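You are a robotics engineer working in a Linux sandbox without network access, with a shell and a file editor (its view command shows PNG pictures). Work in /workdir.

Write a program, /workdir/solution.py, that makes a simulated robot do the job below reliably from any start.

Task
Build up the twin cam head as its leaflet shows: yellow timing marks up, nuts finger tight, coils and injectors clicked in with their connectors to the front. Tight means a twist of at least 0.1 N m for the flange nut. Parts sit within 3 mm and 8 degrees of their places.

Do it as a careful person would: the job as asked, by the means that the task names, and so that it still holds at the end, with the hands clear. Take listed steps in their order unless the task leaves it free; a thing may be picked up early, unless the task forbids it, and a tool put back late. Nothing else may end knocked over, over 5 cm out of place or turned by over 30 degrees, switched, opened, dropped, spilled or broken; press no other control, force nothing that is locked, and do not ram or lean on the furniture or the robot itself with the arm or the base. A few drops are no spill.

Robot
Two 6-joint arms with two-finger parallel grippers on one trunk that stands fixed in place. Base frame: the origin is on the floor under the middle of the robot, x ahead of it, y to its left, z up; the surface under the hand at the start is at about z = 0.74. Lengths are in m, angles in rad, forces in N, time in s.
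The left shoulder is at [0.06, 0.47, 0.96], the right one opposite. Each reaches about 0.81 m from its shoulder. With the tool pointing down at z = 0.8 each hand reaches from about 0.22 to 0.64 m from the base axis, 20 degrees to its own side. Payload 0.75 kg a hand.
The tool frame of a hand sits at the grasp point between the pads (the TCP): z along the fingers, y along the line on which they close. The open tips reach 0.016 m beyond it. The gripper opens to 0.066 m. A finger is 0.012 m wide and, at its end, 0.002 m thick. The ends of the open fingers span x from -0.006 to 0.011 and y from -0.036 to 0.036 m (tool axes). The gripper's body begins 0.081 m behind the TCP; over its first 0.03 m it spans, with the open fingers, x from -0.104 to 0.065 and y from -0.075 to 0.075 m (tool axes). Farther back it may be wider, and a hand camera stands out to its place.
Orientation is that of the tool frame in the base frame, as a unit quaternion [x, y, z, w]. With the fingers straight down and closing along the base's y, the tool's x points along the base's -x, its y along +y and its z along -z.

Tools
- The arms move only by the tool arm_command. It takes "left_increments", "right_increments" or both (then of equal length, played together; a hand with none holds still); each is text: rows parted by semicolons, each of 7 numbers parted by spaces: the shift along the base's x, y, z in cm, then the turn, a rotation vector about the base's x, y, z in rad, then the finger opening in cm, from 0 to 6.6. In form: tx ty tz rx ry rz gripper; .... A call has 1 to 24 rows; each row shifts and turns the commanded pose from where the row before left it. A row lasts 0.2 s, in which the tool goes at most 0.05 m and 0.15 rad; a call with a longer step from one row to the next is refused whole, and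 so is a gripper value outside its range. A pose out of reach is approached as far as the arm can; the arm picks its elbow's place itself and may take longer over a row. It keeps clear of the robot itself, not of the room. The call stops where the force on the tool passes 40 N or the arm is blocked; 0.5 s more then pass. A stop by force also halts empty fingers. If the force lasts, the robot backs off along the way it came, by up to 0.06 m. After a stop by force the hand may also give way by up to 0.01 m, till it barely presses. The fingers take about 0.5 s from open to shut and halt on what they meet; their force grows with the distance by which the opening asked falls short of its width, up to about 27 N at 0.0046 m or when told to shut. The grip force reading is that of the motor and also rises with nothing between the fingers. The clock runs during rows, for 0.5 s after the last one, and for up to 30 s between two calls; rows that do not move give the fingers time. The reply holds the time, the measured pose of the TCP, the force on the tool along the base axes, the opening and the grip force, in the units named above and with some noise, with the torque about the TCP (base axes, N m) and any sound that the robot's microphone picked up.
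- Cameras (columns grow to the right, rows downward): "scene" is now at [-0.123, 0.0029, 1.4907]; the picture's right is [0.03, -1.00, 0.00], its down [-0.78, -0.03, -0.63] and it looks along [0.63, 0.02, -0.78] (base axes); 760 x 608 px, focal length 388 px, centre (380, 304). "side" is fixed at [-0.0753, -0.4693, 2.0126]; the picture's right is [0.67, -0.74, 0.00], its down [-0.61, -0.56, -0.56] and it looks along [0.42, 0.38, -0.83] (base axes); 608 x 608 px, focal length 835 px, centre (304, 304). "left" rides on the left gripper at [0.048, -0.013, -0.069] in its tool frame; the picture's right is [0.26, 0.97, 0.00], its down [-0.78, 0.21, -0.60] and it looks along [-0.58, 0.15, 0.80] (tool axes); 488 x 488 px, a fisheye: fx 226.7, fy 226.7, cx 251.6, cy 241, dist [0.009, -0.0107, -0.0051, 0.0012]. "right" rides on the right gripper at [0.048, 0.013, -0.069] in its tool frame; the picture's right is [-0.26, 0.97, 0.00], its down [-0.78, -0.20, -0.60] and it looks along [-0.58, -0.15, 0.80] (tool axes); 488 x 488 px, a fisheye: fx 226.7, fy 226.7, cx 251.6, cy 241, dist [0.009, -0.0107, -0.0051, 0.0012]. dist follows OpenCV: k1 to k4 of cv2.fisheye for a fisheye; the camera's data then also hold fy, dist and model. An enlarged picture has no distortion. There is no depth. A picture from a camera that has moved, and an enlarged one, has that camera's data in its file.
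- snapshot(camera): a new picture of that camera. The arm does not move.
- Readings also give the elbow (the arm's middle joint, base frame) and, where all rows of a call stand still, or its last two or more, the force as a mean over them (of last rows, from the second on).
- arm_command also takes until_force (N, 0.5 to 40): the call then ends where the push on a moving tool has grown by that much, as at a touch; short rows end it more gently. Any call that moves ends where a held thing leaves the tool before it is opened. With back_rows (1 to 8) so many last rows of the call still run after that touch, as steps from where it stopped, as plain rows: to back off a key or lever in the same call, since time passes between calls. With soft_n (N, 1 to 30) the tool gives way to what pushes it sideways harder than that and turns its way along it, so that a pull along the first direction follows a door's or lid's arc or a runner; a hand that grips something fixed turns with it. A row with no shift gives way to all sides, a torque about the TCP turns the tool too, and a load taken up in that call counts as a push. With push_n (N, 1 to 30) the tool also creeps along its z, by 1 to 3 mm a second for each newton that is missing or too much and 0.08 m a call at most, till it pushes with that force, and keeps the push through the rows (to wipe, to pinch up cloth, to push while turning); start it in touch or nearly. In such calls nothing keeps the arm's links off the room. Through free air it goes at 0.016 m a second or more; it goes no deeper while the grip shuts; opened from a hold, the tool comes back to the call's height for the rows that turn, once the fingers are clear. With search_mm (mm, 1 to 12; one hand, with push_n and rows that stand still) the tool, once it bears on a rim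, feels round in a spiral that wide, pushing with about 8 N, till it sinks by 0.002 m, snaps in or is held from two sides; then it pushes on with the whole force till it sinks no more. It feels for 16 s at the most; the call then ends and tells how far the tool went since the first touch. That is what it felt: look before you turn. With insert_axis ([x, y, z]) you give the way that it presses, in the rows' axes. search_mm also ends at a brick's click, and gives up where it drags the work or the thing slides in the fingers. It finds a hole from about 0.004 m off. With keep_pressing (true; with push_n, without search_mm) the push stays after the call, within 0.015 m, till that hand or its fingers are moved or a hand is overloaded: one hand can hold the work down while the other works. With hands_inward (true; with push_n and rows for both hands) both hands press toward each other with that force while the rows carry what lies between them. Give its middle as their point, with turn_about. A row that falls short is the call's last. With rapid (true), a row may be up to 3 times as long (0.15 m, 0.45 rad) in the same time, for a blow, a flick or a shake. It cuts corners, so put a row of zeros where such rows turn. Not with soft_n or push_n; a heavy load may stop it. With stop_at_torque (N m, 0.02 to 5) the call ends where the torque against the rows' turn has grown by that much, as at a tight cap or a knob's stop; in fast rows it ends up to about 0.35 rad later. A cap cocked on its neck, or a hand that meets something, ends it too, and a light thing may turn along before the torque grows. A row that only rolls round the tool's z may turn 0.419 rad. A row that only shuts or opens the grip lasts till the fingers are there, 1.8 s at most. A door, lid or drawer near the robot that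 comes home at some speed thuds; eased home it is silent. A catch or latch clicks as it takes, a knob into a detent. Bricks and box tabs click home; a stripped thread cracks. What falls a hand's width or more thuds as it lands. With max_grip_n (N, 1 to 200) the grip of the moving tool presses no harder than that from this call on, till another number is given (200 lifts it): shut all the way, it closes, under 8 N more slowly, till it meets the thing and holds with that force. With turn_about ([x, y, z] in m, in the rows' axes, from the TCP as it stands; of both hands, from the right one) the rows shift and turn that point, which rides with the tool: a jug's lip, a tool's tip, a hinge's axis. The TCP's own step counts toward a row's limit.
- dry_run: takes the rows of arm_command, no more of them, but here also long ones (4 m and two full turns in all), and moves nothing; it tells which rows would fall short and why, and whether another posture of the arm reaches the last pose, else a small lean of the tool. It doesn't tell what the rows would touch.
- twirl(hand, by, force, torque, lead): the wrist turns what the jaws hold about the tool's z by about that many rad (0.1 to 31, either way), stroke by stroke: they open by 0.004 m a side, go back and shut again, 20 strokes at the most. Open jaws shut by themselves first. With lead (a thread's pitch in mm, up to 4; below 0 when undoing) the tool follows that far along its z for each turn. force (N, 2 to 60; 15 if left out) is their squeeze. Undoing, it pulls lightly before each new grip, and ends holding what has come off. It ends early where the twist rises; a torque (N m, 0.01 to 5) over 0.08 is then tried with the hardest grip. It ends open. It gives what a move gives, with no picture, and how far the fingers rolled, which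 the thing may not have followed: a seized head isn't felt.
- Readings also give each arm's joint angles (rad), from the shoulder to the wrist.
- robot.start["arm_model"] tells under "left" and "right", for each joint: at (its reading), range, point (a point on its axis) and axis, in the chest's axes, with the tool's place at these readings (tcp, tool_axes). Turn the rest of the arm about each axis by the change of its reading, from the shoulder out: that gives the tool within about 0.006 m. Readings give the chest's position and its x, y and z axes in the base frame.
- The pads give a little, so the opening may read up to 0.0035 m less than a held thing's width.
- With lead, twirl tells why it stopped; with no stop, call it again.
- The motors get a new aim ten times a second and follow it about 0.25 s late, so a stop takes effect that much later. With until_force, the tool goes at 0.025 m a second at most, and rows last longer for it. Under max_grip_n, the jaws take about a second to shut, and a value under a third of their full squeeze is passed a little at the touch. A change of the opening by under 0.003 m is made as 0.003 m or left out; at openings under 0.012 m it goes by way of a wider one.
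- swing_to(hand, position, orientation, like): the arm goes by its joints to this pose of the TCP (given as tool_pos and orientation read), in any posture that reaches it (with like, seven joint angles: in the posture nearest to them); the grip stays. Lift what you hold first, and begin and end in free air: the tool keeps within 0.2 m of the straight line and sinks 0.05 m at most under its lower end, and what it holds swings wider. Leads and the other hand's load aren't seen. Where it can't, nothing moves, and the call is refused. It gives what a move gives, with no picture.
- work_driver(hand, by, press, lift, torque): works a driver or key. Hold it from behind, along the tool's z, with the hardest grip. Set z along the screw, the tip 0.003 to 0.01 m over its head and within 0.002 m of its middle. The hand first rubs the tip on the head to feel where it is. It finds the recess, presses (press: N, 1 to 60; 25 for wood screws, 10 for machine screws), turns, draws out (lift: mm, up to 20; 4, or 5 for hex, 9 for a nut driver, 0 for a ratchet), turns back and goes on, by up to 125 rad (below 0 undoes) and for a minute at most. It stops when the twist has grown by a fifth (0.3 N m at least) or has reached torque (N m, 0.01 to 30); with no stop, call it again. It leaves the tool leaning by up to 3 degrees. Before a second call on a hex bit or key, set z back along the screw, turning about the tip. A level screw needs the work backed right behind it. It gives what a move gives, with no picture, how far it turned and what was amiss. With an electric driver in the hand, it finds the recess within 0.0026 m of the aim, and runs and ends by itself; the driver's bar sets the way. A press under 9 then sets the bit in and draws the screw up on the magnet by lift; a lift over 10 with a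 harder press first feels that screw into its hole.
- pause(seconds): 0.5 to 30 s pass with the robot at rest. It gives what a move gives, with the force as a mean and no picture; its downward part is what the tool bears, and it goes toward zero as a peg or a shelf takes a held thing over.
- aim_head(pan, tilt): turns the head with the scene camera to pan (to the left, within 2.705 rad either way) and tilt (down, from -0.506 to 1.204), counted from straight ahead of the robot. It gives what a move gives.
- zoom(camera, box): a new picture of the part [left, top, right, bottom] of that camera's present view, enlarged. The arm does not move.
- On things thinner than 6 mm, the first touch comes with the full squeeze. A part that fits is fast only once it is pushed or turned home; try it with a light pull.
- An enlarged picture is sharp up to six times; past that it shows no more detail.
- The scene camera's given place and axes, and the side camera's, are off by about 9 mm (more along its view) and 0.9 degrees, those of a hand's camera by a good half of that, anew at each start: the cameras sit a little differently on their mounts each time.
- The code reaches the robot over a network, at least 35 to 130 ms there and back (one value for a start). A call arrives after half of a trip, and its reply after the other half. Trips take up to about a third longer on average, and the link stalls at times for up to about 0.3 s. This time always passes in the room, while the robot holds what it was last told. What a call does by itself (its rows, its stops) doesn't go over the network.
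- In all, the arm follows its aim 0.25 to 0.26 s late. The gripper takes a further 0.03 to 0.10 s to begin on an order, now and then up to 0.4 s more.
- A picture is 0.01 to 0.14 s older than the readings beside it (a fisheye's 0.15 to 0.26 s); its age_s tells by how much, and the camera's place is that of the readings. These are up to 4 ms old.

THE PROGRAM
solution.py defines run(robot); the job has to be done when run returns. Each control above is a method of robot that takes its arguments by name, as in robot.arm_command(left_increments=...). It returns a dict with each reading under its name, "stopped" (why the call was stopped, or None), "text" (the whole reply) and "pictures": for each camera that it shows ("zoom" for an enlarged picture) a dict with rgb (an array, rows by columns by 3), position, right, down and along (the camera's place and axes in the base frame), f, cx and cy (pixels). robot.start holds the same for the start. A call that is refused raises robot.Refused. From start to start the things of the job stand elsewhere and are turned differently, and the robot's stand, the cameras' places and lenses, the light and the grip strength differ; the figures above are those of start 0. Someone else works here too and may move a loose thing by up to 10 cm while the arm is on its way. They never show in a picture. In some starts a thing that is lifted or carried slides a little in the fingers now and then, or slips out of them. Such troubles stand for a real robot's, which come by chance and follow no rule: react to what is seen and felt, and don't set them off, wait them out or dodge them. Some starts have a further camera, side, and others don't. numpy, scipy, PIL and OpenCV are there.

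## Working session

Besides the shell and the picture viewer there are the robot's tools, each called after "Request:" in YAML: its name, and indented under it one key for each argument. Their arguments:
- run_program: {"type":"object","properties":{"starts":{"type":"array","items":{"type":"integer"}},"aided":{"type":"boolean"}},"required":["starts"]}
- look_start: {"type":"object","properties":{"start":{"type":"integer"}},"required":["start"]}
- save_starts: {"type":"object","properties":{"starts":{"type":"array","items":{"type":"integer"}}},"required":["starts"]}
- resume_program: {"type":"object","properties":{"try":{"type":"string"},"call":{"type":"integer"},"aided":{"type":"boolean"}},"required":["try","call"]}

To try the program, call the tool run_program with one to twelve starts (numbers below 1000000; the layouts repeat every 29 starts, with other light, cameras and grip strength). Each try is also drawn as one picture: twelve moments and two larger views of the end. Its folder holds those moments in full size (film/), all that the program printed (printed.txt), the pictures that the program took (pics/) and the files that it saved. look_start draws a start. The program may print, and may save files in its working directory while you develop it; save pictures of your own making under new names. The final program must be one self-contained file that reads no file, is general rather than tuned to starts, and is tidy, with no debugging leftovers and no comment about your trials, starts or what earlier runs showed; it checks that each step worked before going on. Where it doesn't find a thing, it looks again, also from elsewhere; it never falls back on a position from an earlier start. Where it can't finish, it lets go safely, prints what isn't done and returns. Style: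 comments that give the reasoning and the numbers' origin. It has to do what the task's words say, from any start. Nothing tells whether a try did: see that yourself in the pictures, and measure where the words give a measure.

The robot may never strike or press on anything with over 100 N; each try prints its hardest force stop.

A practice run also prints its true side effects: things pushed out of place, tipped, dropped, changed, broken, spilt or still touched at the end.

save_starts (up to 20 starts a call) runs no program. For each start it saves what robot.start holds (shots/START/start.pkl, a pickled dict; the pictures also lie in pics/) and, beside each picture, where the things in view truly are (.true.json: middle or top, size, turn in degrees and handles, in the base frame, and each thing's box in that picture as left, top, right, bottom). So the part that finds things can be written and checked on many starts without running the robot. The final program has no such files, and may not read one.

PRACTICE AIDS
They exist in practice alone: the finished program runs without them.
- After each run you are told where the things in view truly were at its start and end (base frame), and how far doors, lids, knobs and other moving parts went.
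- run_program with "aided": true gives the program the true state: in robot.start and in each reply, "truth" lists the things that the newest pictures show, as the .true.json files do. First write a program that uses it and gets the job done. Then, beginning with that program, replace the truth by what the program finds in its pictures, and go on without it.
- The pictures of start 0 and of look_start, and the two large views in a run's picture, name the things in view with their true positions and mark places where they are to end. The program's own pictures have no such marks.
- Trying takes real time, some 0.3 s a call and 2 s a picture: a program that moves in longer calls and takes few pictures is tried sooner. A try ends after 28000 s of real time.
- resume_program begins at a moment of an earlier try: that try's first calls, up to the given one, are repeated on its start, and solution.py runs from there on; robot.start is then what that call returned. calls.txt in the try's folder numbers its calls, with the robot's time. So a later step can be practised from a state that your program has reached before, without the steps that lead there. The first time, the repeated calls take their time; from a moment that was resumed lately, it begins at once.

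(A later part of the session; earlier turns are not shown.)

```bash
cd /workdir && cat src/a_geom.py src/d_kin.py src/e_arm.py
```

```text
import itertools

import cv2
import numpy as np
from scipy.linalg import block_diag
from scipy.spatial.transform import Rotation

# Lengths are in mm and angles in rad throughout; the robot's metres and centimetres
# appear only where it is called.  A pose is a 4 x 4 matrix.
DEG = np.pi / 180
X, Y, Z = np.eye(3)


def unit(v):
    v = np.asarray(v, float)
    return v / np.maximum(np.linalg.norm(v, axis=-1, keepdims=True), 1e-12)


def rot(vector):
    return Rotation.from_rotvec(np.array(vector, float)).as_matrix()


def rotvec(matrix):
    return Rotation.from_matrix(matrix).as_rotvec()


def pose(position=(0, 0, 0), matrix=np.eye(3)):
    T = np.eye(4)
    T[:3, :3], T[:3, 3] = matrix, position
    return T


def shift(x=0.0, y=0.0, z=0.0):
    return pose((x, y, z))


def turn(vector):
    return pose(matrix=rot(vector))


def inv(T):
    return pose(-T[:3, :3].T @ T[:3, 3], T[:3, :3].T)


def apply(T, points):
    return np.asarray(points, float) @ T[:3, :3].T + T[:3, 3]


def from_six(v):
    return pose(v[:3], rot(v[3:]))


def to_six(T):
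    return np.r_[T[:3, 3], rotvec(T[:3, :3])]


def yaw_of(T):
    return np.arctan2(T[1, 0], T[0, 0])


def wrap(angle, period=2 * np.pi):
    return (angle + period / 2) % period - period / 2


def lean_of(T):
    """Angle between a pose's z and the vertical."""
    return np.arccos(np.clip(T[2, 2], -1, 1))


def squared(matrix):
    """The rotation nearest to a matrix of rounded numbers."""
    u, _, vt = np.linalg.svd(matrix)
    return u @ vt


def difference(A, B):
    """The shift and the turn, in the room's axes, that take pose B to pose A."""
    return np.r_[A[:3, 3] - B[:3, 3], rotvec(A[:3, :3] @ B[:3, :3].T)]


def moved(T, by):
    return pose(T[:3, 3] + by[:3], rot(by[3:]) @ T[:3, :3])


# ---------------------------------------------------------------- kinematics

JOINTS = [0, 1, 3, 4, 5, 6]     # the readings list seven joints, of which this arm has six
DOWN = np.diag([-1.0, 1.0, -1.0])


def aim(azimuth, tilt=0.0):
    """Fingers closing level, tipped from straight down towards the azimuth."""
    return rot(azimuth * Z) @ rot(-tilt * Y) @ DOWN


class Kinematics:
    def __init__(self, model, chest):
        self.at = np.array(model["at"])[JOINTS]
        self.low, self.high = np.array(model["range"])[JOINTS].T
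        self.points = apply(chest, np.array(model["point"])[JOINTS] * 1000)
        self.axes = unit(np.array(model["axis"])[JOINTS]) @ chest[:3, :3].T
        self.crosses = np.array([np.cross(axis, np.eye(3)).T for axis in self.axes])
        self.tool = chest @ pose(np.array(model["tcp"]) * 1000, squared(np.array(model["tool_axes"]).T))
        self.shoulder = self.points[1]

    def chain(self, q):
        """The tool's pose at these joint angles, and a point on each joint's axis and its direction."""
        T, points, axes = np.eye(4), [], []
        for point, axis, K, angle in zip(self.points, self.axes, self.crosses, q - self.at):
            points.append(apply(T, point))
            axes.append(T[:3, :3] @ axis)
            R = np.eye(3) + np.sin(angle) * K + (1 - np.cos(angle)) * K @ K
            T = T @ pose(point - R @ point, R)
        return T @ self.tool, np.array(points), np.array(axes)

    def forward(self, q):
        return self.chain(q)[0]

    def jacobian(self, q):
        T, points, axes = self.chain(q)
        return T, np.hstack([np.cross(axes, T[:3, 3] - points), axes]).T

    def inverse(self, goal, q):
        """Joint angles near q that reach the goal, or None."""
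        q, weight = np.array(q, float), np.array([1, 1, 1, 200, 200, 200.0])
        for _ in range(60):
            T, J = self.jacobian(q)
            miss, J = weight * difference(goal, T), J * weight[:, None]
            if np.abs(miss).max() < 0.005:
                return q if np.all((q > self.low) & (q < self.high)) else None
            step = np.linalg.solve(J.T @ J + np.eye(6) * (0.01 + np.linalg.norm(miss)), J.T @ miss)
            q += step / max(1, np.abs(step).max() / 0.4)
        return None


class Calibration:
    """Where the hand truly is at given joint readings.  Nearly all of the error lies in the six
    joints' zeros, the arm's foot and the gripper's seat; these are learnt from the hand's pictures.

    The hand's frame lies midway between the middles of the fingertips, with the tool's axes."""

    DOUBTS = np.r_[np.array([2, 1.5, 2, 4, 3, 3]) * DEG, 8, 8, 5, np.array([0.4, 0.4, 0.8]) * DEG,
                   5, 5, 5, np.full(3, 1.2 * DEG)]
    REST = as_covariance([0.4] * 3 + [0.2 * DEG] * 3)      # what these 18 numbers leave unexplained
    TIPS = shift(5.5, 0, 15.5)

    def __init__(self, kinematics):
        self.kinematics = kinematics
        self.errors, self.covariance = np.zeros(18), np.diag(self.DOUBTS ** 2)
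        self.sightings = []

    def parts(self):
        middle = pose((550, 0, 850))        # turning the foot about the work keeps its errors apart
        return middle @ from_six(self.errors[6:12]) @ inv(middle), self.TIPS @ from_six(self.errors[12:])

    def predict(self, q):
        """The hand's pose, and how it changes (in its own axes) with each of the errors."""
        foot, seat = self.parts()
        tool, points, axes = self.kinematics.chain(q + self.errors[:6])
        T = foot @ tool @ seat
        points = apply(foot, np.vstack([points, [(550, 0, 850)] * 3]))
        axes = np.vstack([axes @ foot[:3, :3].T, np.eye(3)])
        R = T[:3, :3]
        turns = np.hstack([np.cross(axes, T[:3, 3] - points) @ R, axes @ R])
        return T, np.vstack([turns[:6], np.hstack([R, np.zeros((3, 3))]), turns[6:], np.eye(6)]).T

    def joints_for(self, hand, near):
        foot, seat = self.parts()
        q = self.kinematics.inverse(inv(foot) @ hand @ inv(seat), near + self.errors[:6])
        return None if q is None else q - self.errors[:6]

    def doubt(self, q):
        slopes = self.predict(q)[1]
        return slopes @ self.covariance @ slopes.T + self.REST

    def learn(self, q, hand, covariance):
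        self.sightings = self.sightings[-59:] + [(q, hand, np.linalg.inv(covariance + self.REST))]
        for k in range(4 if len(self.sightings) < 8 else 1):
            normal, pull = np.diag(self.DOUBTS ** -2.0), -self.errors / self.DOUBTS ** 2
            for q, hand, weight in self.sightings:
                T, slopes = self.predict(q)
                miss = to_six(inv(T) @ hand)
                if k or len(self.sightings) >= 8:       # a picture that was misread loses its say
                    weight = weight / (1 + miss @ weight @ miss / 20)
                normal += slopes.T @ weight @ slopes
                pull += slopes.T @ weight @ miss
            self.covariance = np.linalg.inv(normal)
            self.errors = self.errors + self.covariance @ pull


class Trouble(Exception):
    """A step did not work out."""


class Arm:
    """One arm with its gripper and camera.

    Each joint is a spring with dry friction: it rests until the command has crossed a band whose
    middle is offset by the arm's weight.  Moves therefore take up that slack joint by joint."""

    STIFFNESS = np.array([43, 265, 227, 10, 37, 10.4]) * 1000.0     # N mm per rad

    def __init__(self, robot, side):
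        self.robot, self.side, start = robot, side, robot.start
        chest = pose(np.array(start["chest position"]) * 1000, squared(np.array(start["chest axes"]).T))
        self.kinematics = Kinematics(start["arm_model"][side], chest)
        self.calibration = Calibration(self.kinematics)
        self.hand = Body("hand", np.eye(4))
        self.fingers = [Body("finger", np.eye(4), finger_shape(s), self.hand) for s in (-1, 1)]
        self.rest, self.rest_at = np.zeros(6), np.zeros(3)
        self.read(start)
        seen = start["pictures"][side]
        self.camera = Body("camera", inv(self.hand.T) @ camera_pose(seen), parent=self.hand)
        self.lead = np.zeros(6)         # how far each joint's command lies from the middle of its band
        self.opening = self.width
        self.held = None
        self.random = np.random.default_rng(0)

    # -- where it is

    def read(self, reply):
        side = self.side
        self.reply = reply
        self.width = reply[side + "_gripper_width"] * 1000
        self.force = np.array(reply[side + "_force"], float)
        for s, finger in zip((-1, 1), self.fingers):
            finger.T = shift(0, s * self.width / 2, 0)
        # The joint readings come in steps of 0.1 degree; the tool's position is ten times finer.
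        q = np.array(reply[side + "_joint angles"])[JOINTS]
        tool = pose(np.array(reply[side + "_tool_pos"]) * 1000, Rotation.from_quat(reply[side + "_orientation"]).as_matrix())
        T, J = self.kinematics.jacobian(q)
        weighted = J.T * np.repeat([(0.0006 / 0.08) ** 2, 1], 3)
        self.q = q + np.linalg.solve(weighted @ J + np.eye(6), weighted @ difference(tool, T))
        T = self.calibration.predict(self.q)[0]
        self.hand.T = T @ from_six(self.rest_near(T))

    def rest_near(self, T):
        """What the last picture showed beyond the calibration holds only near where it was taken."""
        return self.rest * np.exp(-(np.linalg.norm(T[:3, 3] - self.rest_at) / 120) ** 2)

    def seen(self, covariance):
        """A picture has just put the hand where it truly is."""
        self.calibration.learn(self.q, self.hand.T.copy(), covariance)
        self.rest = to_six(inv(self.calibration.predict(self.q)[0]) @ self.hand.T)
        self.rest_at = self.hand.T[:3, 3].copy()

    def joints_for(self, hand, near=None):
        return self.calibration.joints_for(hand @ inv(from_six(self.rest_near(hand))), self.q if near is None else near)

    def slack(self, q):
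        """The middle and the half width of each joint's band, as measured on these arms: the sag
        and the shoulder's friction grow with the lever of the weight."""
        T, points, axes = self.kinematics.chain(q)
        weights = np.array([points[4]] * 3 + [T[:3, 3]] * 3)
        levers = np.sum(axes * np.cross(weights - points, -Z), 1)
        sag = -levers * (0, 0.042, 0.029, 0.1, 0.025, 0)
        return sag / 1000, np.array([4.3, max(6, 0.026 * abs(levers[1])), 7.5, 4, 3.5, 4.5]) / 1000

    @property
    def command(self):
        return self.q + self.slack(self.q)[0] + self.lead

    # -- moving

    def play(self, steps, command, free, hold=2, **options):
        """Send these steps of the commanded pose, which end at that joint command.  After a free
        move each joint is known to lie within its band."""
        planned = self.lead
        rows = [np.r_[s[:3] / 10, s[3:]] for s in steps] + [np.zeros(6)] * hold
        for first in range(0, len(rows), 24):
            text = ";".join(" ".join(f"{v:.5f}" for v in (*row, self.opening / 10)) for row in rows[first:first + 24])
            self.read(self.robot.arm_command(**{self.side + "_increments": text}, **options))
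            if self.reply["stopped"]:
                self.lead = np.zeros(6)
                return False
        sag, band = self.slack(self.q)
        self.lead = command - self.q - sag
        known = np.where(np.abs(planned) > 0.95 * band, np.sign(planned) * band, np.clip(self.lead, -band, band))
        self.lead += free * (known - self.lead)
        return True

    def steps_through(self, commands):
        poses = [self.kinematics.forward(c) for c in commands]
        steps = []
        for before, after in zip(poses, poses[1:]):
            step = difference(after, before)
            n = int(max(np.linalg.norm(step[:3]) / 49, np.linalg.norm(step[3:]) / 0.148)) + 1
            steps += [step / n] * n
        return steps

    def follow(self, poses, free=True, push=np.zeros(6), **options):
        """Take the hand through these poses, one a row, with a steady push (N and N mm) if asked."""
        commands, q, lead = [self.command], self.q, self.lead
        for T in poses:
            before, q = q, self.joints_for(T, q)
            if q is None or np.abs(q - before).max() > 0.9:
                raise Trouble(f"the {self.side} arm does not reach {T[:3, 3].round()}")
            sag, band = self.slack(q)
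            lead = np.clip(lead + band * (q - before) / 0.001, -band, band)
            commands.append(q + sag + lead + self.kinematics.jacobian(q)[1].T @ push / self.STIFFNESS)
        self.lead = lead
        return self.play(self.steps_through(commands), commands[-1], free, **options)

    def go(self, *goals, pace=30.0, **options):
        """Straight from goal to goal at so many mm a row, easing into the last."""
        poses, before = [], self.hand.T
        for k, goal in enumerate(goals):
            way = difference(goal, before)
            rows = max(np.linalg.norm(way[:3]) / pace, np.linalg.norm(way[3:]) / min(0.11, pace / 150), 1e-6)
            if k == len(goals) - 1 and rows > 0.3:
                n = int(np.ceil(rows + 1.5))
                pacing = np.minimum(np.arange(n, 0, -1) / 3, 1)
            else:
                pacing = np.ones(int(np.ceil(rows)))
            poses += [moved(before, way * s) for s in np.cumsum(pacing) / pacing.sum()]
            before = goal
        return self.follow(poses, **options)

    def slide(self, by, point=None, weights=(1, 1, 1), pace=6.0, free=True, **options):
        """Shift a point of the hand by rows that don't turn: every commanded turn lands up to half
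        a degree off, plain shifts a third of a millimetre.  Each row is the one of many that is
        expected to miss least, given that scatter and the joints' slack."""
        local = apply(inv(self.hand.T), self.hand.T[:3, 3] if point is None else point)
        n = max(1, int(np.ceil(np.linalg.norm(by) / pace)))
        q, command, steps = self.q, self.command, []
        start = apply(self.calibration.predict(q)[0], local)
        scatter, stickier = self.random.normal(0, 0.4, (24, 1, 3)), self.random.normal(1, 0.15, (24, 1, 6))
        for k in range(1, n + 1):
            T, slopes = self.calibration.predict(q)
            wanted = start + np.array(by) * k / n - apply(T, local)
            effect = T[:3, :3] @ (slopes[:3, :6] + np.cross(slopes[3:, :6].T, local).T)
            to_joints = np.linalg.inv(self.kinematics.jacobian(command)[1])[:, :3]
            sag, band = self.slack(q)
            lead, step = command - q - sag, wanted
            if not free:
                lead = np.clip(lead, -band, band)
            for spread in (8, 3, 1.2, 0.5):
                tries = np.vstack([step, step + self.random.normal(0, spread, (200, 3))])
                tries = tries[np.linalg.norm(tries, axis=1) > 1.3]      # shorter shifts are swallowed
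                total = lead + (tries + np.vstack([scatter, -scatter])) @ to_joints.T
                bands = band * np.vstack([stickier, 2 - stickier])
                misses = ((total - np.clip(total, -bands, bands)) @ effect.T - wanted) * weights
                step = tries[np.argmin(np.sum(misses ** 2, 2).mean(0) + 0.001 * np.sum((tries - wanted) ** 2, 1))]
            total = lead + to_joints @ step
            self.lead = np.clip(total, -band, band)
            q, command = q + total - self.lead, command + to_joints @ step
            steps.append(np.r_[step, 0, 0, 0])
        return self.play(steps, command, 0.6 * free, **options)

    def steer(self, local, goal, within, height=1.5, tries=8):
        """Bring a point of the hand to the goal: that near across, and that near in height."""
        for _ in range(tries):
            point = apply(self.hand.T, local)
            miss = goal - point
            if np.hypot(*miss[:2]) < within and abs(miss[2]) < height:
                return True
            self.slide(miss, point, (1, 1, 0.7 * within / height))
        return False

    def grip(self, opening, **options):
        self.opening = opening
        command, self.lead = self.command, np.zeros(6)
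        return self.play([], command, False, hold=3, **options)

    # -- looking

    def snapshot(self):
        return View(self.robot.snapshot(camera=self.side)["pictures"][self.side], self.camera)

    def zoom(self, view, middle, span):
        return zoom(self.robot, self.side, view, middle, span)


def camera_pose(picture):
    axes = np.array([picture["right"], picture["down"], picture["along"]]).T
    return pose(np.array(picture["position"]) * 1000, squared(axes))


def zoom(robot, name, view, middle, span):
    """An enlarged picture, so many pixels of the view wide, round that pixel."""
    half = np.array([1, view.size[1] / view.size[0]]) * span / 2
    middle = np.clip(middle, half, view.size - half)
    box = [float(v) for v in np.r_[middle - half, middle + half]]
    return View(robot.zoom(camera=name, box=box)["pictures"]["zoom"], view.camera)
```

```bash
cd /workdir && cat src/b_vision.py src/f_look.py src/g_plan.py
```

```text
# ---------------------------------------------------------------- shapes and their fit to pictures

class Shape:
    """What a camera sees of a rigid thing: points on its sharp edges, points on the axes of
    its round faces (whose outline depends on the view) and convex solids that hide edges."""

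    def __init__(self, spacing=3.0):
        self.spacing = spacing
        self.rows = []      # point, direction, length that it stands for, radius of a round face
        self.solids = []    # per solid: outward normals and offsets, middle, radius

    def line(self, a, b, radius=0.0):
        a, b = np.array(a, float), np.array(b, float)
        length = np.linalg.norm(b - a)
        n = max(2, int(round(length / self.spacing)))
        for s in (np.arange(n) + 0.5) / n:
            for r in ((radius, -radius) if radius else (0.0,)):
                self.rows.append(np.r_[a + s * (b - a), unit(b - a), length / n, r])

    def outline(self, corners, closed=True):
        corners = list(corners)
        for a, b in zip(corners, corners[1:] + corners[:closed]):
            self.line(a, b)

    def circle(self, middle, radius, axis=Z, arc=(0, 2 * np.pi)):
        u, v = plane_axes(axis)
        span = arc[1] - arc[0]
        n = max(int(span * 2.5), int(round(span * radius / self.spacing)), 2)
        for a in arc[0] + span * (np.arange(n) + 0.5) / n:
            self.rows.append(np.r_[middle + radius * (np.cos(a) * u + np.sin(a) * v),
                                   np.cos(a) * v - np.sin(a) * u, span * radius / n, 0])

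    def solid(self, ring_a, ring_b):
        """The convex body between two rings of corners, a little shrunk so that it doesn't
        hide its own visible edges."""
        a, b = np.array(ring_a, float), np.array(ring_b, float)
        corners = np.vstack([a, b])
        middle = corners.mean(0)
        normals = unit(np.vstack([np.cross(np.roll(a, -1, 0) - a, b - a),
                                  np.cross(a[1] - a[0], a[2] - a[0]), np.cross(b[1] - b[0], b[2] - b[0])]))
        normals *= np.sign(np.sum(normals * (np.vstack([a, a[0], b[0]]) - middle), 1))[:, None]
        self.solids.append((normals, (corners @ normals.T).max(0) - 0.3, middle,
                            np.linalg.norm(corners - middle, axis=1).max()))

    def prism(self, ring, along, edges=True):
        ring = np.array(ring, float)
        self.solid(ring, ring + along)
        if edges:
            self.outline(ring)
            self.outline(ring + along)
            for p in ring:
                self.line(p, p + along)

    def box(self, xs, ys, zs, edges=True):
        self.prism(rectangle(xs, ys, zs[0]), Z * (zs[1] - zs[0]), edges)

    def slab(self, xs, ys, zs, corner):
        """A box whose upright edges are rounded: only the rim of its top is sharp."""
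        for side in (0, 1):
            self.line((xs[side], ys[0] + corner, zs[1]), (xs[side], ys[1] - corner, zs[1]))
            self.line((xs[0] + corner, ys[side], zs[1]), (xs[1] - corner, ys[side], zs[1]))
        self.box(xs, ys, zs, edges=False)

    def rod(self, a, b, radius, rims=(True, True), sides=True):
        a, b = np.array(a, float), np.array(b, float)
        axis = unit(b - a)
        self.prism(polygon(a, radius, 10, axis), b - a, edges=False)
        if sides:
            self.line(a, b, radius)
        for end, wanted in zip((a, b), rims):
            if wanted:
                self.circle(end, radius, axis)

    def done(self):
        self.rows = np.array(self.rows).reshape(-1, 8)
        return self


def plane_axes(axis):
    u = unit(np.cross(Y if abs(axis[1]) < 0.9 else Z, axis))
    return u, np.cross(axis, u)


def polygon(middle, radius, sides, axis=Z, start=0.0):
    u, v = plane_axes(axis)
    angles = start + 2 * np.pi * np.arange(sides)[:, None] / sides
    return middle + radius * (np.cos(angles) * u + np.sin(angles) * v)


def rectangle(xs, ys, z):
    return np.array([(xs[0], ys[0], z), (xs[1], ys[0], z), (xs[1], ys[1], z), (xs[0], ys[1], z)], float)


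class Body:
    """A rigid thing, a hand or a camera, placed in its parent (or in the room)."""

    def __init__(self, name, T, shape=None, parent=None):
        self.name, self.T, self.shape, self.parent = name, T, shape, parent

    @property
    def world(self):
        return self.T if self.parent is None else self.parent.world @ self.T

    def rides_on(self, other):
        return self is other or (self.parent is not None and self.parent.rides_on(other))

    def attach(self, parent):
        world = self.world
        self.parent, self.T = parent, world if parent is None else inv(parent.world) @ world


class View:
    """One picture, with the body of the camera that took it (x right, y down, z ahead)."""

    def __init__(self, picture, camera):
        self.camera = camera
        self.rgb = np.asarray(picture["rgb"])
        self.smooth = cv2.GaussianBlur(self.rgb.astype(np.float32), (0, 0), 0.7)
        self.f, self.centre = picture["f"], np.array([picture["cx"], picture["cy"]], float)
        self.dist = np.array(picture["dist"]) if picture.get("model") == "fisheye" else None
        self.size = np.array(self.rgb.shape[1::-1])

    def bent(self, angle):
        return angle * (1 + sum(k * angle ** (2 * i + 2) for i, k in enumerate(self.dist)))

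    def project(self, points):
        p = apply(inv(self.camera.world), points)
        if self.dist is None:
            flat = p[..., :2] / np.maximum(p[..., 2:], 1e-3)
        else:
            off = np.maximum(np.linalg.norm(p[..., :2], axis=-1, keepdims=True), 1e-9)
            flat = p[..., :2] / off * self.bent(np.minimum(np.arctan2(off, p[..., 2:]), 1.5))
        return self.centre + self.f * flat - 0.5    # the given centre counts from the picture's corner

    def rays(self, pixels):
        flat = (np.asarray(pixels, float) + 0.5 - self.centre) / self.f
        ahead = np.ones(flat.shape[:-1] + (1,))
        if self.dist is not None:
            angle = seen = np.linalg.norm(flat, axis=-1, keepdims=True)
            for _ in range(6):
                angle = angle + seen - self.bent(angle)
            flat, ahead = unit(flat) * np.sin(angle), np.cos(angle)
        return unit(np.concatenate([flat, ahead], -1)) @ self.camera.world[:3, :3].T

    def on_level(self, pixels, z):
        """Where these pixels' rays meet the level plane at that height."""
        eye, rays = self.camera.world[:3, 3], self.rays(pixels)
        return eye + rays * (z - eye[2]) / np.minimum(rays[..., 2:], -1e-3)

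    def contains(self, pixels, margin=3):
        inside = np.all((pixels > margin) & (pixels < self.size - 1 - margin), -1)
        if self.dist is not None:       # the fisheye's picture is round
            inside &= np.linalg.norm(pixels - self.centre, axis=-1) < 0.49 * self.size[0] - margin
        return inside

    def colours(self, pixels):
        return sample(self.smooth, pixels)

    def edge_field(self, blur):
        """Each pixel's edge direction as (cos, sin) of twice its angle, so that clutter sums to zero."""
        gx, gy = (cv2.Sobel(self.smooth, cv2.CV_32F, *order) / 8 for order in ((1, 0), (0, 1)))
        field = np.dstack([np.mean(gx * gx - gy * gy, 2), np.mean(2 * gx * gy, 2)])
        return cv2.GaussianBlur(field / (np.mean(gx * gx + gy * gy, 2, keepdims=True) + 30), (0, 0), blur)


def sample(image, pixels):
    flat = np.asarray(pixels, np.float32).reshape(-1, 2)
    padded = np.resize(flat, (len(flat) // 512 + 1, 512, 2))      # remap wants short sides
    found = cv2.remap(image, padded, None, cv2.INTER_LINEAR, borderMode=cv2.BORDER_REPLICATE)
    return found.reshape(padded.shape[0] * 512, -1)[:len(flat)].reshape(np.shape(pixels)[:-1] + (-1,))


def hidden(points, eye, bodies):
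    """Which of these points some solid hides from the eye."""
    result = np.zeros(len(points), bool)
    for body in bodies:
        back = inv(body.world)
        start, local = apply(back, eye), apply(back, points)
        way = local - start
        towards = unit(way)
        for normals, offsets, middle, radius in body.shape.solids:
            miss = np.sum((middle - start) ** 2) - (towards @ (middle - start)) ** 2
            near = np.flatnonzero((miss < radius ** 2) & ~result)
            if len(near):
                rate = way[near] @ normals.T
                cross = (offsets - normals @ start) / np.where(np.abs(rate) < 1e-9, 1e-9, rate)
                enter = np.maximum(np.where(rate < 0, cross, 0).max(1), 0)
                leave = np.minimum(np.where(rate < 0, 1, cross).min(1), 1)
                result[near] = enter < leave
    return result


def edge_points(body, view, rows):
    """The edge points of these rows of a shape, and their directions, in the room."""
    T = body.world
    points, directions = apply(T, rows[:, :3]), rows[:, 3:6] @ T[:3, :3].T
    if rows[:, 7].any():        # a round face's outline lies where the line of sight grazes it
        to_eye = view.camera.world[:3, 3] - points
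        to_eye -= directions * np.sum(to_eye * directions, 1, keepdims=True)
        radius = rows[:, 7:8]
        sine = np.clip(radius / np.maximum(np.linalg.norm(to_eye, axis=1, keepdims=True), 1e-6), -1, 1)
        points = points + radius * (sine * unit(to_eye) + np.sqrt(1 - sine ** 2) * np.cross(directions, unit(to_eye)))
    return points, directions


class Edges:
    """The edges of one body that one view should show, and where the picture has them."""

    def __init__(self, view, body, obstacles):
        self.view, self.body = view, body
        points, _ = edge_points(body, view, body.shape.rows)
        self.index = np.flatnonzero(view.contains(view.project(points)))
        self.index = self.index[~hidden(points[self.index], view.camera.world[:3, 3], obstacles)]
        self.rows = body.shape.rows[self.index]

    def place(self):
        self.points, directions = edge_points(self.body, self.view, self.rows)
        self.pixels = self.view.project(self.points)
        step = (self.view.project(self.points + 0.1 * directions) - self.pixels) / 0.1
        self.along = unit(step)
        self.across = self.along[:, ::-1] * (1, -1)
        # Points less than 5 px apart tell the same, so they share one vote.
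        self.share = np.minimum(np.linalg.norm(step, axis=1) * self.rows[:, 6] / 5, 1)

    def contrast(self, reach):
        """The change of colour across each edge, at whole pixels out to the reach."""
        steps = np.arange(-reach - 1, reach + 2)[None, :, None, None]
        sides = np.array([-1.5, 0, 1.5])[None, None, :, None]
        spots = self.pixels[:, None, None] + steps * self.across[:, None, None] + sides * self.along[:, None, None]
        profile = self.view.colours(spots).mean(2)
        return np.linalg.norm(profile[:, 2:] - profile[:, :-2], axis=2) / np.sqrt(3)

    def match(self, doubt):
        """Pair each point with the picture's clearest edge within about `doubt` pixels."""
        self.place()
        reach = int(2 * doubt) + 2
        c = self.contrast(reach)
        left, mid, right = c[:, :-2], c[:, 1:-1], c[:, 2:]
        offsets = np.arange(1 - reach, reach) + 0.5 * (left - right) / np.minimum(left - 2 * mid + right, -1e-6)
        strength = np.where((mid >= left) & (mid > right), np.clip((mid - 4) / 20, 0, 1), 0)   # grain reaches 4
        merit = strength * np.exp(-0.5 * np.minimum((offsets / doubt) ** 2, 50))
        best = (np.arange(len(c)), merit.argmax(1))
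        self.offset = np.where(strength[best] > 0, offsets[best], 0)
        self.strength = strength[best]
        self.target = self.pixels + self.offset[:, None] * self.across

    def votes(self, within=1.0):
        """How much of the expected edge length was found in place, and how much was expected."""
        return np.sum(self.share * (self.strength > 0.15) * (np.abs(self.offset) < within)), np.sum(self.share)


def as_covariance(doubts):
    doubts = np.array(doubts, float)
    return doubts if doubts.ndim == 2 else np.diag(np.maximum(doubts, 1e-5) ** 2)


class Fit:
    """Moves the free bodies till the edges of the seen bodies lie on those in the pictures.

    `free` maps a body to its six doubts (shifts along and turns about its own axes) or to their
    covariance, which also tie it to where it was believed to be.  `doubts` is the narrowing
    search in pixels.  With `seen` None, `views` maps each view to the bodies that it shows."""

    def __init__(self, views, seen, free, obstacles=(), doubts=(6, 4, 2.5, 1.5, 1, 1), ties=None):
        self.free = {body: np.linalg.inv(as_covariance(d)) for body, d in free.items()}
        self.ties = {body: body.T.copy() for body in free} | (ties or {})
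        shown = views if seen is None else dict.fromkeys(views, seen)
        for i, doubt in enumerate(doubts):
            if i in (0, len(doubts) // 2):
                self.edges = [Edges(view, body, dict.fromkeys([*bodies, *obstacles]))
                              for view, bodies in shown.items() for body in bodies]
                self.edges = [e for e in self.edges if len(e.rows)]
            for e in self.edges:
                e.match(doubt)
            for _ in range(2 if free else 0):
                self.step(doubt)
        for e in self.edges:
            e.match(1.0)

    def step(self, doubt):
        bodies = list(self.free)
        normal = block_diag(*self.free.values())
        pull = normal @ np.concatenate([to_six(inv(b.T) @ self.ties[b]) for b in bodies])
        for e in self.edges:
            points, _ = edge_points(e.body, e.view, e.rows)
            pixels = e.view.project(points)
            slope = np.stack([np.sum((e.view.project(points + 0.05 * axis) - pixels) * e.across, 1) / 0.05
                              for axis in np.eye(3)], 1)
            miss = np.sum((e.target - pixels) * e.across, 1)
            # An edge's points err together, hence a whole pixel of noise for each.
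            weight = e.share * e.strength / (1 + (miss / (0.6 * doubt)) ** 2) / max(1.0, 0.5 * doubt) ** 2
            J = np.zeros((len(points), 6 * len(bodies)))
            for k, b in enumerate(bodies):
                sign = int(e.body.rides_on(b)) - int(e.view.camera.rides_on(b))
                if sign:
                    T = b.world
                    J[:, 6 * k:6 * k + 3] = sign * slope @ T[:3, :3]
                    J[:, 6 * k + 3:6 * k + 6] = sign * np.cross(points - T[:3, 3], slope) @ T[:3, :3]
            normal += J.T @ (J * weight[:, None])
            pull += J.T @ (weight * miss)
        covariance = np.linalg.inv(normal)
        change = covariance @ pull
        self.covariance = {b: covariance[6 * k:6 * k + 6, 6 * k:6 * k + 6] for k, b in enumerate(bodies)}
        for k, b in enumerate(bodies):
            b.T = b.T @ from_six(change[6 * k:6 * k + 6])

    def votes(self, bodies=None, view=None):
        chosen = [e.votes() for e in self.edges
                  if (bodies is None or e.body in bodies) and view in (None, e.view)]
        return np.sum(chosen, 0) if chosen else np.zeros(2)

    def quality(self, bodies=None, view=None):
        """The share of the expected edges that the pictures show in place."""
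        found, expected = self.votes(bodies, view)
        return found / (expected + 3)


def sweep(view, bodies, motions, blur, obstacles=()):
    """How well the picture shows the bodies after each of these small motions in the room."""
    edges = [e for e in (Edges(view, b, list(dict.fromkeys([*bodies, *obstacles]))) for b in bodies) if len(e.rows)]
    if not edges:
        return np.zeros(len(motions))
    for e in edges:
        e.place()
    points, across, share = (np.concatenate([getattr(e, name) for e in edges]) for name in ("points", "across", "share"))
    # 300 points spread evenly along the edges are plenty for a coarse score.
    chosen = np.searchsorted(np.cumsum(share), (np.arange(300) + 0.5) / 300 * share.sum())
    points, (nx, ny) = points[chosen], across[chosen].T
    wanted = np.stack([nx * nx - ny * ny, 2 * nx * ny], 1)
    field, scores = view.edge_field(blur), []
    for part in np.array_split(np.array(motions), len(motions) // 500 + 1):
        moved = points @ part[:, :3, :3].transpose(0, 2, 1) + part[:, None, :3, 3]
        scores.append(np.sum(sample(field, view.project(moved)) * wanted, 2).mean(1))
    return np.concatenate(scores)


def cast_about(view, bodies, mover, doubts, obstacles=(), blurs=(5, 3, 2), tries=2000):
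    """Put a body or a camera's carrier in the best of many poses within its doubts.  Each round
    searches more narrowly round the winner of the last."""
    root = np.linalg.cholesky(as_covariance(doubts))
    random = np.random.default_rng(tries)
    for k, blur in enumerate(blurs):
        steps = random.normal(size=(tries >> k, 6)) @ root.T * 0.4 ** k
        steps[0] = 0
        changes = np.tile(np.eye(4), (len(steps), 1, 1))
        changes[:, :3, :3], changes[:, :3, 3] = rot(steps[:, 3:]), steps[:, :3]
        motions = mover.world @ changes @ inv(mover.world)
        if view.camera.rides_on(mover):
            motions = np.linalg.inv(motions)
        mover.T = mover.T @ changes[np.argmax(sweep(view, bodies, motions, blur, obstacles))]


def grid(reach, step):
    line = np.arange(-(reach // step), reach // step + 0.5) * step
    return [(a, b) for a in line for b in line if np.hypot(a, b) <= reach + 1e-9]


def square_up(view, bodies, carrier, reach, obstacles=(), pixels=3.0):
    """Turn the camera's carrier about the lens, by up to that angle, till the bodies line up."""
    eye = view.camera.world
    motions = [eye @ turn((a, b, 0)) @ inv(eye) for a, b in grid(reach, pixels / view.f)]
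    best = motions[np.argmax(sweep(view, bodies, motions, 0.7 * pixels, obstacles))]
    carrier.T = carrier.T @ inv(carrier.world) @ inv(best) @ carrier.world


def find_camera_mount(arm):
    """Find the hand's camera from how it sees its own fingers at three openings."""
    shots = []
    for opening in (66, 40, 20):
        arm.grip(opening)
        picture = arm.robot.zoom(camera=arm.side, box=[130, 130, 370, 370])["pictures"]["zoom"]
        shots.append((View(picture, arm.camera), [Body("finger", f.T, f.shape, arm.hand) for f in arm.fingers]))
    # The given place of the camera lies some 5 mm too near the fingertips, and up to 10 mm off that.
    steps = [shift(*s) for s in itertools.product(np.arange(-12, 12.1, 1.5), np.arange(-12, 12.1, 1.5), range(-8, 19, 2))]
    motions = arm.hand.T @ np.array(steps) @ inv(arm.hand.T)
    best = steps[np.argmax(sum(sweep(view, fingers, motions, 4) for view, fingers in shots))]
    arm.camera.T = inv(best) @ arm.camera.T
    fit = Fit(dict(shots), None, {arm.camera: [3, 3, 3] + [0.5 * DEG] * 3}, doubts=(10, 8, 6, 4, 3, 2, 1.5, 1, 1))
    return fit


def sight(arm, fixed, views=None):
    """Find the hand from its camera's view of things whose places are known."""
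    views = views or [arm.snapshot()]
    believed, doubt = arm.hand.T, arm.calibration.doubt(arm.q)
    obstacles = arm.fingers + [arm.held] * bool(arm.held)
    spread = np.sqrt(np.trace(doubt[:3, :3]))
    for widen in (1, 2, 4):
        arm.hand.T = believed
        if spread * widen > 1.8:
            cast_about(views[0], fixed, arm.hand, doubt * widen ** 2, obstacles, tries=3000 + widen)
        fit = Fit(views, fixed, {arm.hand: doubt * (3 * widen) ** 2}, obstacles, (5, 4, 3, 2, 1.5, 1, 1), {arm.hand: believed})
        if fit.quality() > 0.55:
            arm.seen(fit.covariance[arm.hand])
            return fit
    arm.hand.T = believed
    return None


# ---------------------------------------------------------------- room for the hand

BENCH = 740.0


def box_points(xs, ys, zs, step=15):
    lines = [np.linspace(a, b, int(abs(b - a) / step) + 2) for a, b in (xs, ys, zs)]
    points = np.array(list(itertools.product(*lines)))
    return points[np.any((points == points.min(0)) | (points == points.max(0)), 1)]


def hand_points(arm, opening):
    """Points on the hand's skin: the fingers, their rail, the fisheye and the bracket opposite."""
    points = []
    for side, back in itertools.product((-1, 1), (0, 4, 8, 13, 19, 26, 34, 43, 52, 65, 80)):
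        front, rear = 5.2 + 0.193 * back, -5.2 - 0.339 * back
        for x, y in itertools.product(np.linspace(front, rear, 4), (0.094 * back, 0.8 + 0.488 * back)):
            points.append((x, side * (opening / 2 + y), -back))
    lens = arm.camera.T[1, 3]
    return np.vstack([points, box_points((-45, 22), (-75, 75), (-130, -96)), box_points((-110, -45), (-30, 30), (-150, -96)),
                      box_points((30, 54), (lens - 14, lens + 14), (-96, -78)), box_points((22, 60), (lens - 20, lens + 20), (-125, -96))])


def skin(body):
    """Points on a body's edges and round faces, in its parent's frame."""
    rows = body.shape.rows
    round_rows = rows[rows[:, 7] > 0]
    rings = [polygon(r[:3], r[7], 6, r[3:6]) for r in round_rows]
    return apply(body.T, np.vstack([rows[rows[:, 7] == 0, :3], *rings]))


def clearance(points, bodies, most=30.0):
    """The least distance from these points to the bench and to the bodies."""
    least = min(most, points[:, 2].min() - BENCH)
    for body in bodies:
        local = apply(inv(body.world), points)
        low, high = local.min(0), local.max(0)
        for normals, offsets, middle, radius in body.shape.solids:
            if np.linalg.norm(middle - np.clip(middle, low, high)) < radius + least:
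                least = min(least, (local @ normals.T - offsets).max(1).min())
    return least


def posture(arm, hand):
    """The joints for this pose of the hand, with the elbow up and the wrist bent down."""
    away = hand[:3, 3] - arm.kinematics.shoulder
    waist = np.arctan2(away[1], away[0]) * arm.kinematics.axes[0][2]
    roll = wrap(np.arctan2(away[1], away[0]) - np.arctan2(-hand[0, 1], hand[1, 1])) * arm.kinematics.axes[0][2]
    return arm.joints_for(hand, np.array([waist, 0.4, 1.4, 0, 0.9, roll]))


def ease(arm, hand):
    """How comfortably the arm reaches a pose: 1 well, 0 barely, less not at all.  A stretched elbow
    and a straight wrist both blow up the scatter of the commands."""
    q = posture(arm, hand)
    if q is None:
        return -1.0
    return min((q[2] - 0.3) / 0.4, (q[4] - 0.15) / 0.35, (1.7 - abs(q[3])) / 0.4, (2.85 - abs(q[5])) / 0.4,
               (arm.kinematics.high[1] - 0.05 - q[1]) / 0.1, 1.0)


def within_reach(arm, hand):
    """This pose, tipped about the fingertips as little as makes it easy to reach."""
    away = hand[:3, 3] - arm.kinematics.shoulder
    axis = unit(np.cross(away, Z))
    poses = [moved(hand, np.r_[0, 0, 0, axis * angle * DEG]) for angle in (0, 3, -3, 6, -6, 10, -10, 15, -15, 21, -21, 28, -28)]
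    return next((T for T in poses if ease(arm, T) > 0.2), hand)


def travel(arm, goal, obstacles, **options):
    """Up, across and down to the goal, no higher than clears the obstacles."""
    points = hand_points(arm, max(arm.width, arm.opening))
    if arm.held:
        points = np.vstack([points, skin(arm.held)])
    obstacles = [b for b in obstacles if b is not arm.held]
    start = arm.hand.T
    for height in np.arange(min(start[2, 3], goal[2, 3]), 1100, 15):
        a, b = (within_reach(arm, shift(z=height - T[2, 3]) @ T) if T[2, 3] < height else T for T in (start, goal))
        way = difference(b, a)
        n = int(np.linalg.norm(way[:3]) / 15 + np.linalg.norm(way[3:]) / 0.1) + 2
        if all(clearance(apply(moved(a, way * s), points), obstacles) > 12 for s in np.linspace(0, 1, n)):
            break
    stops = [T for T in (a, b) if T is not start and T is not goal]
    return arm.go(*stops, goal, **options)
```

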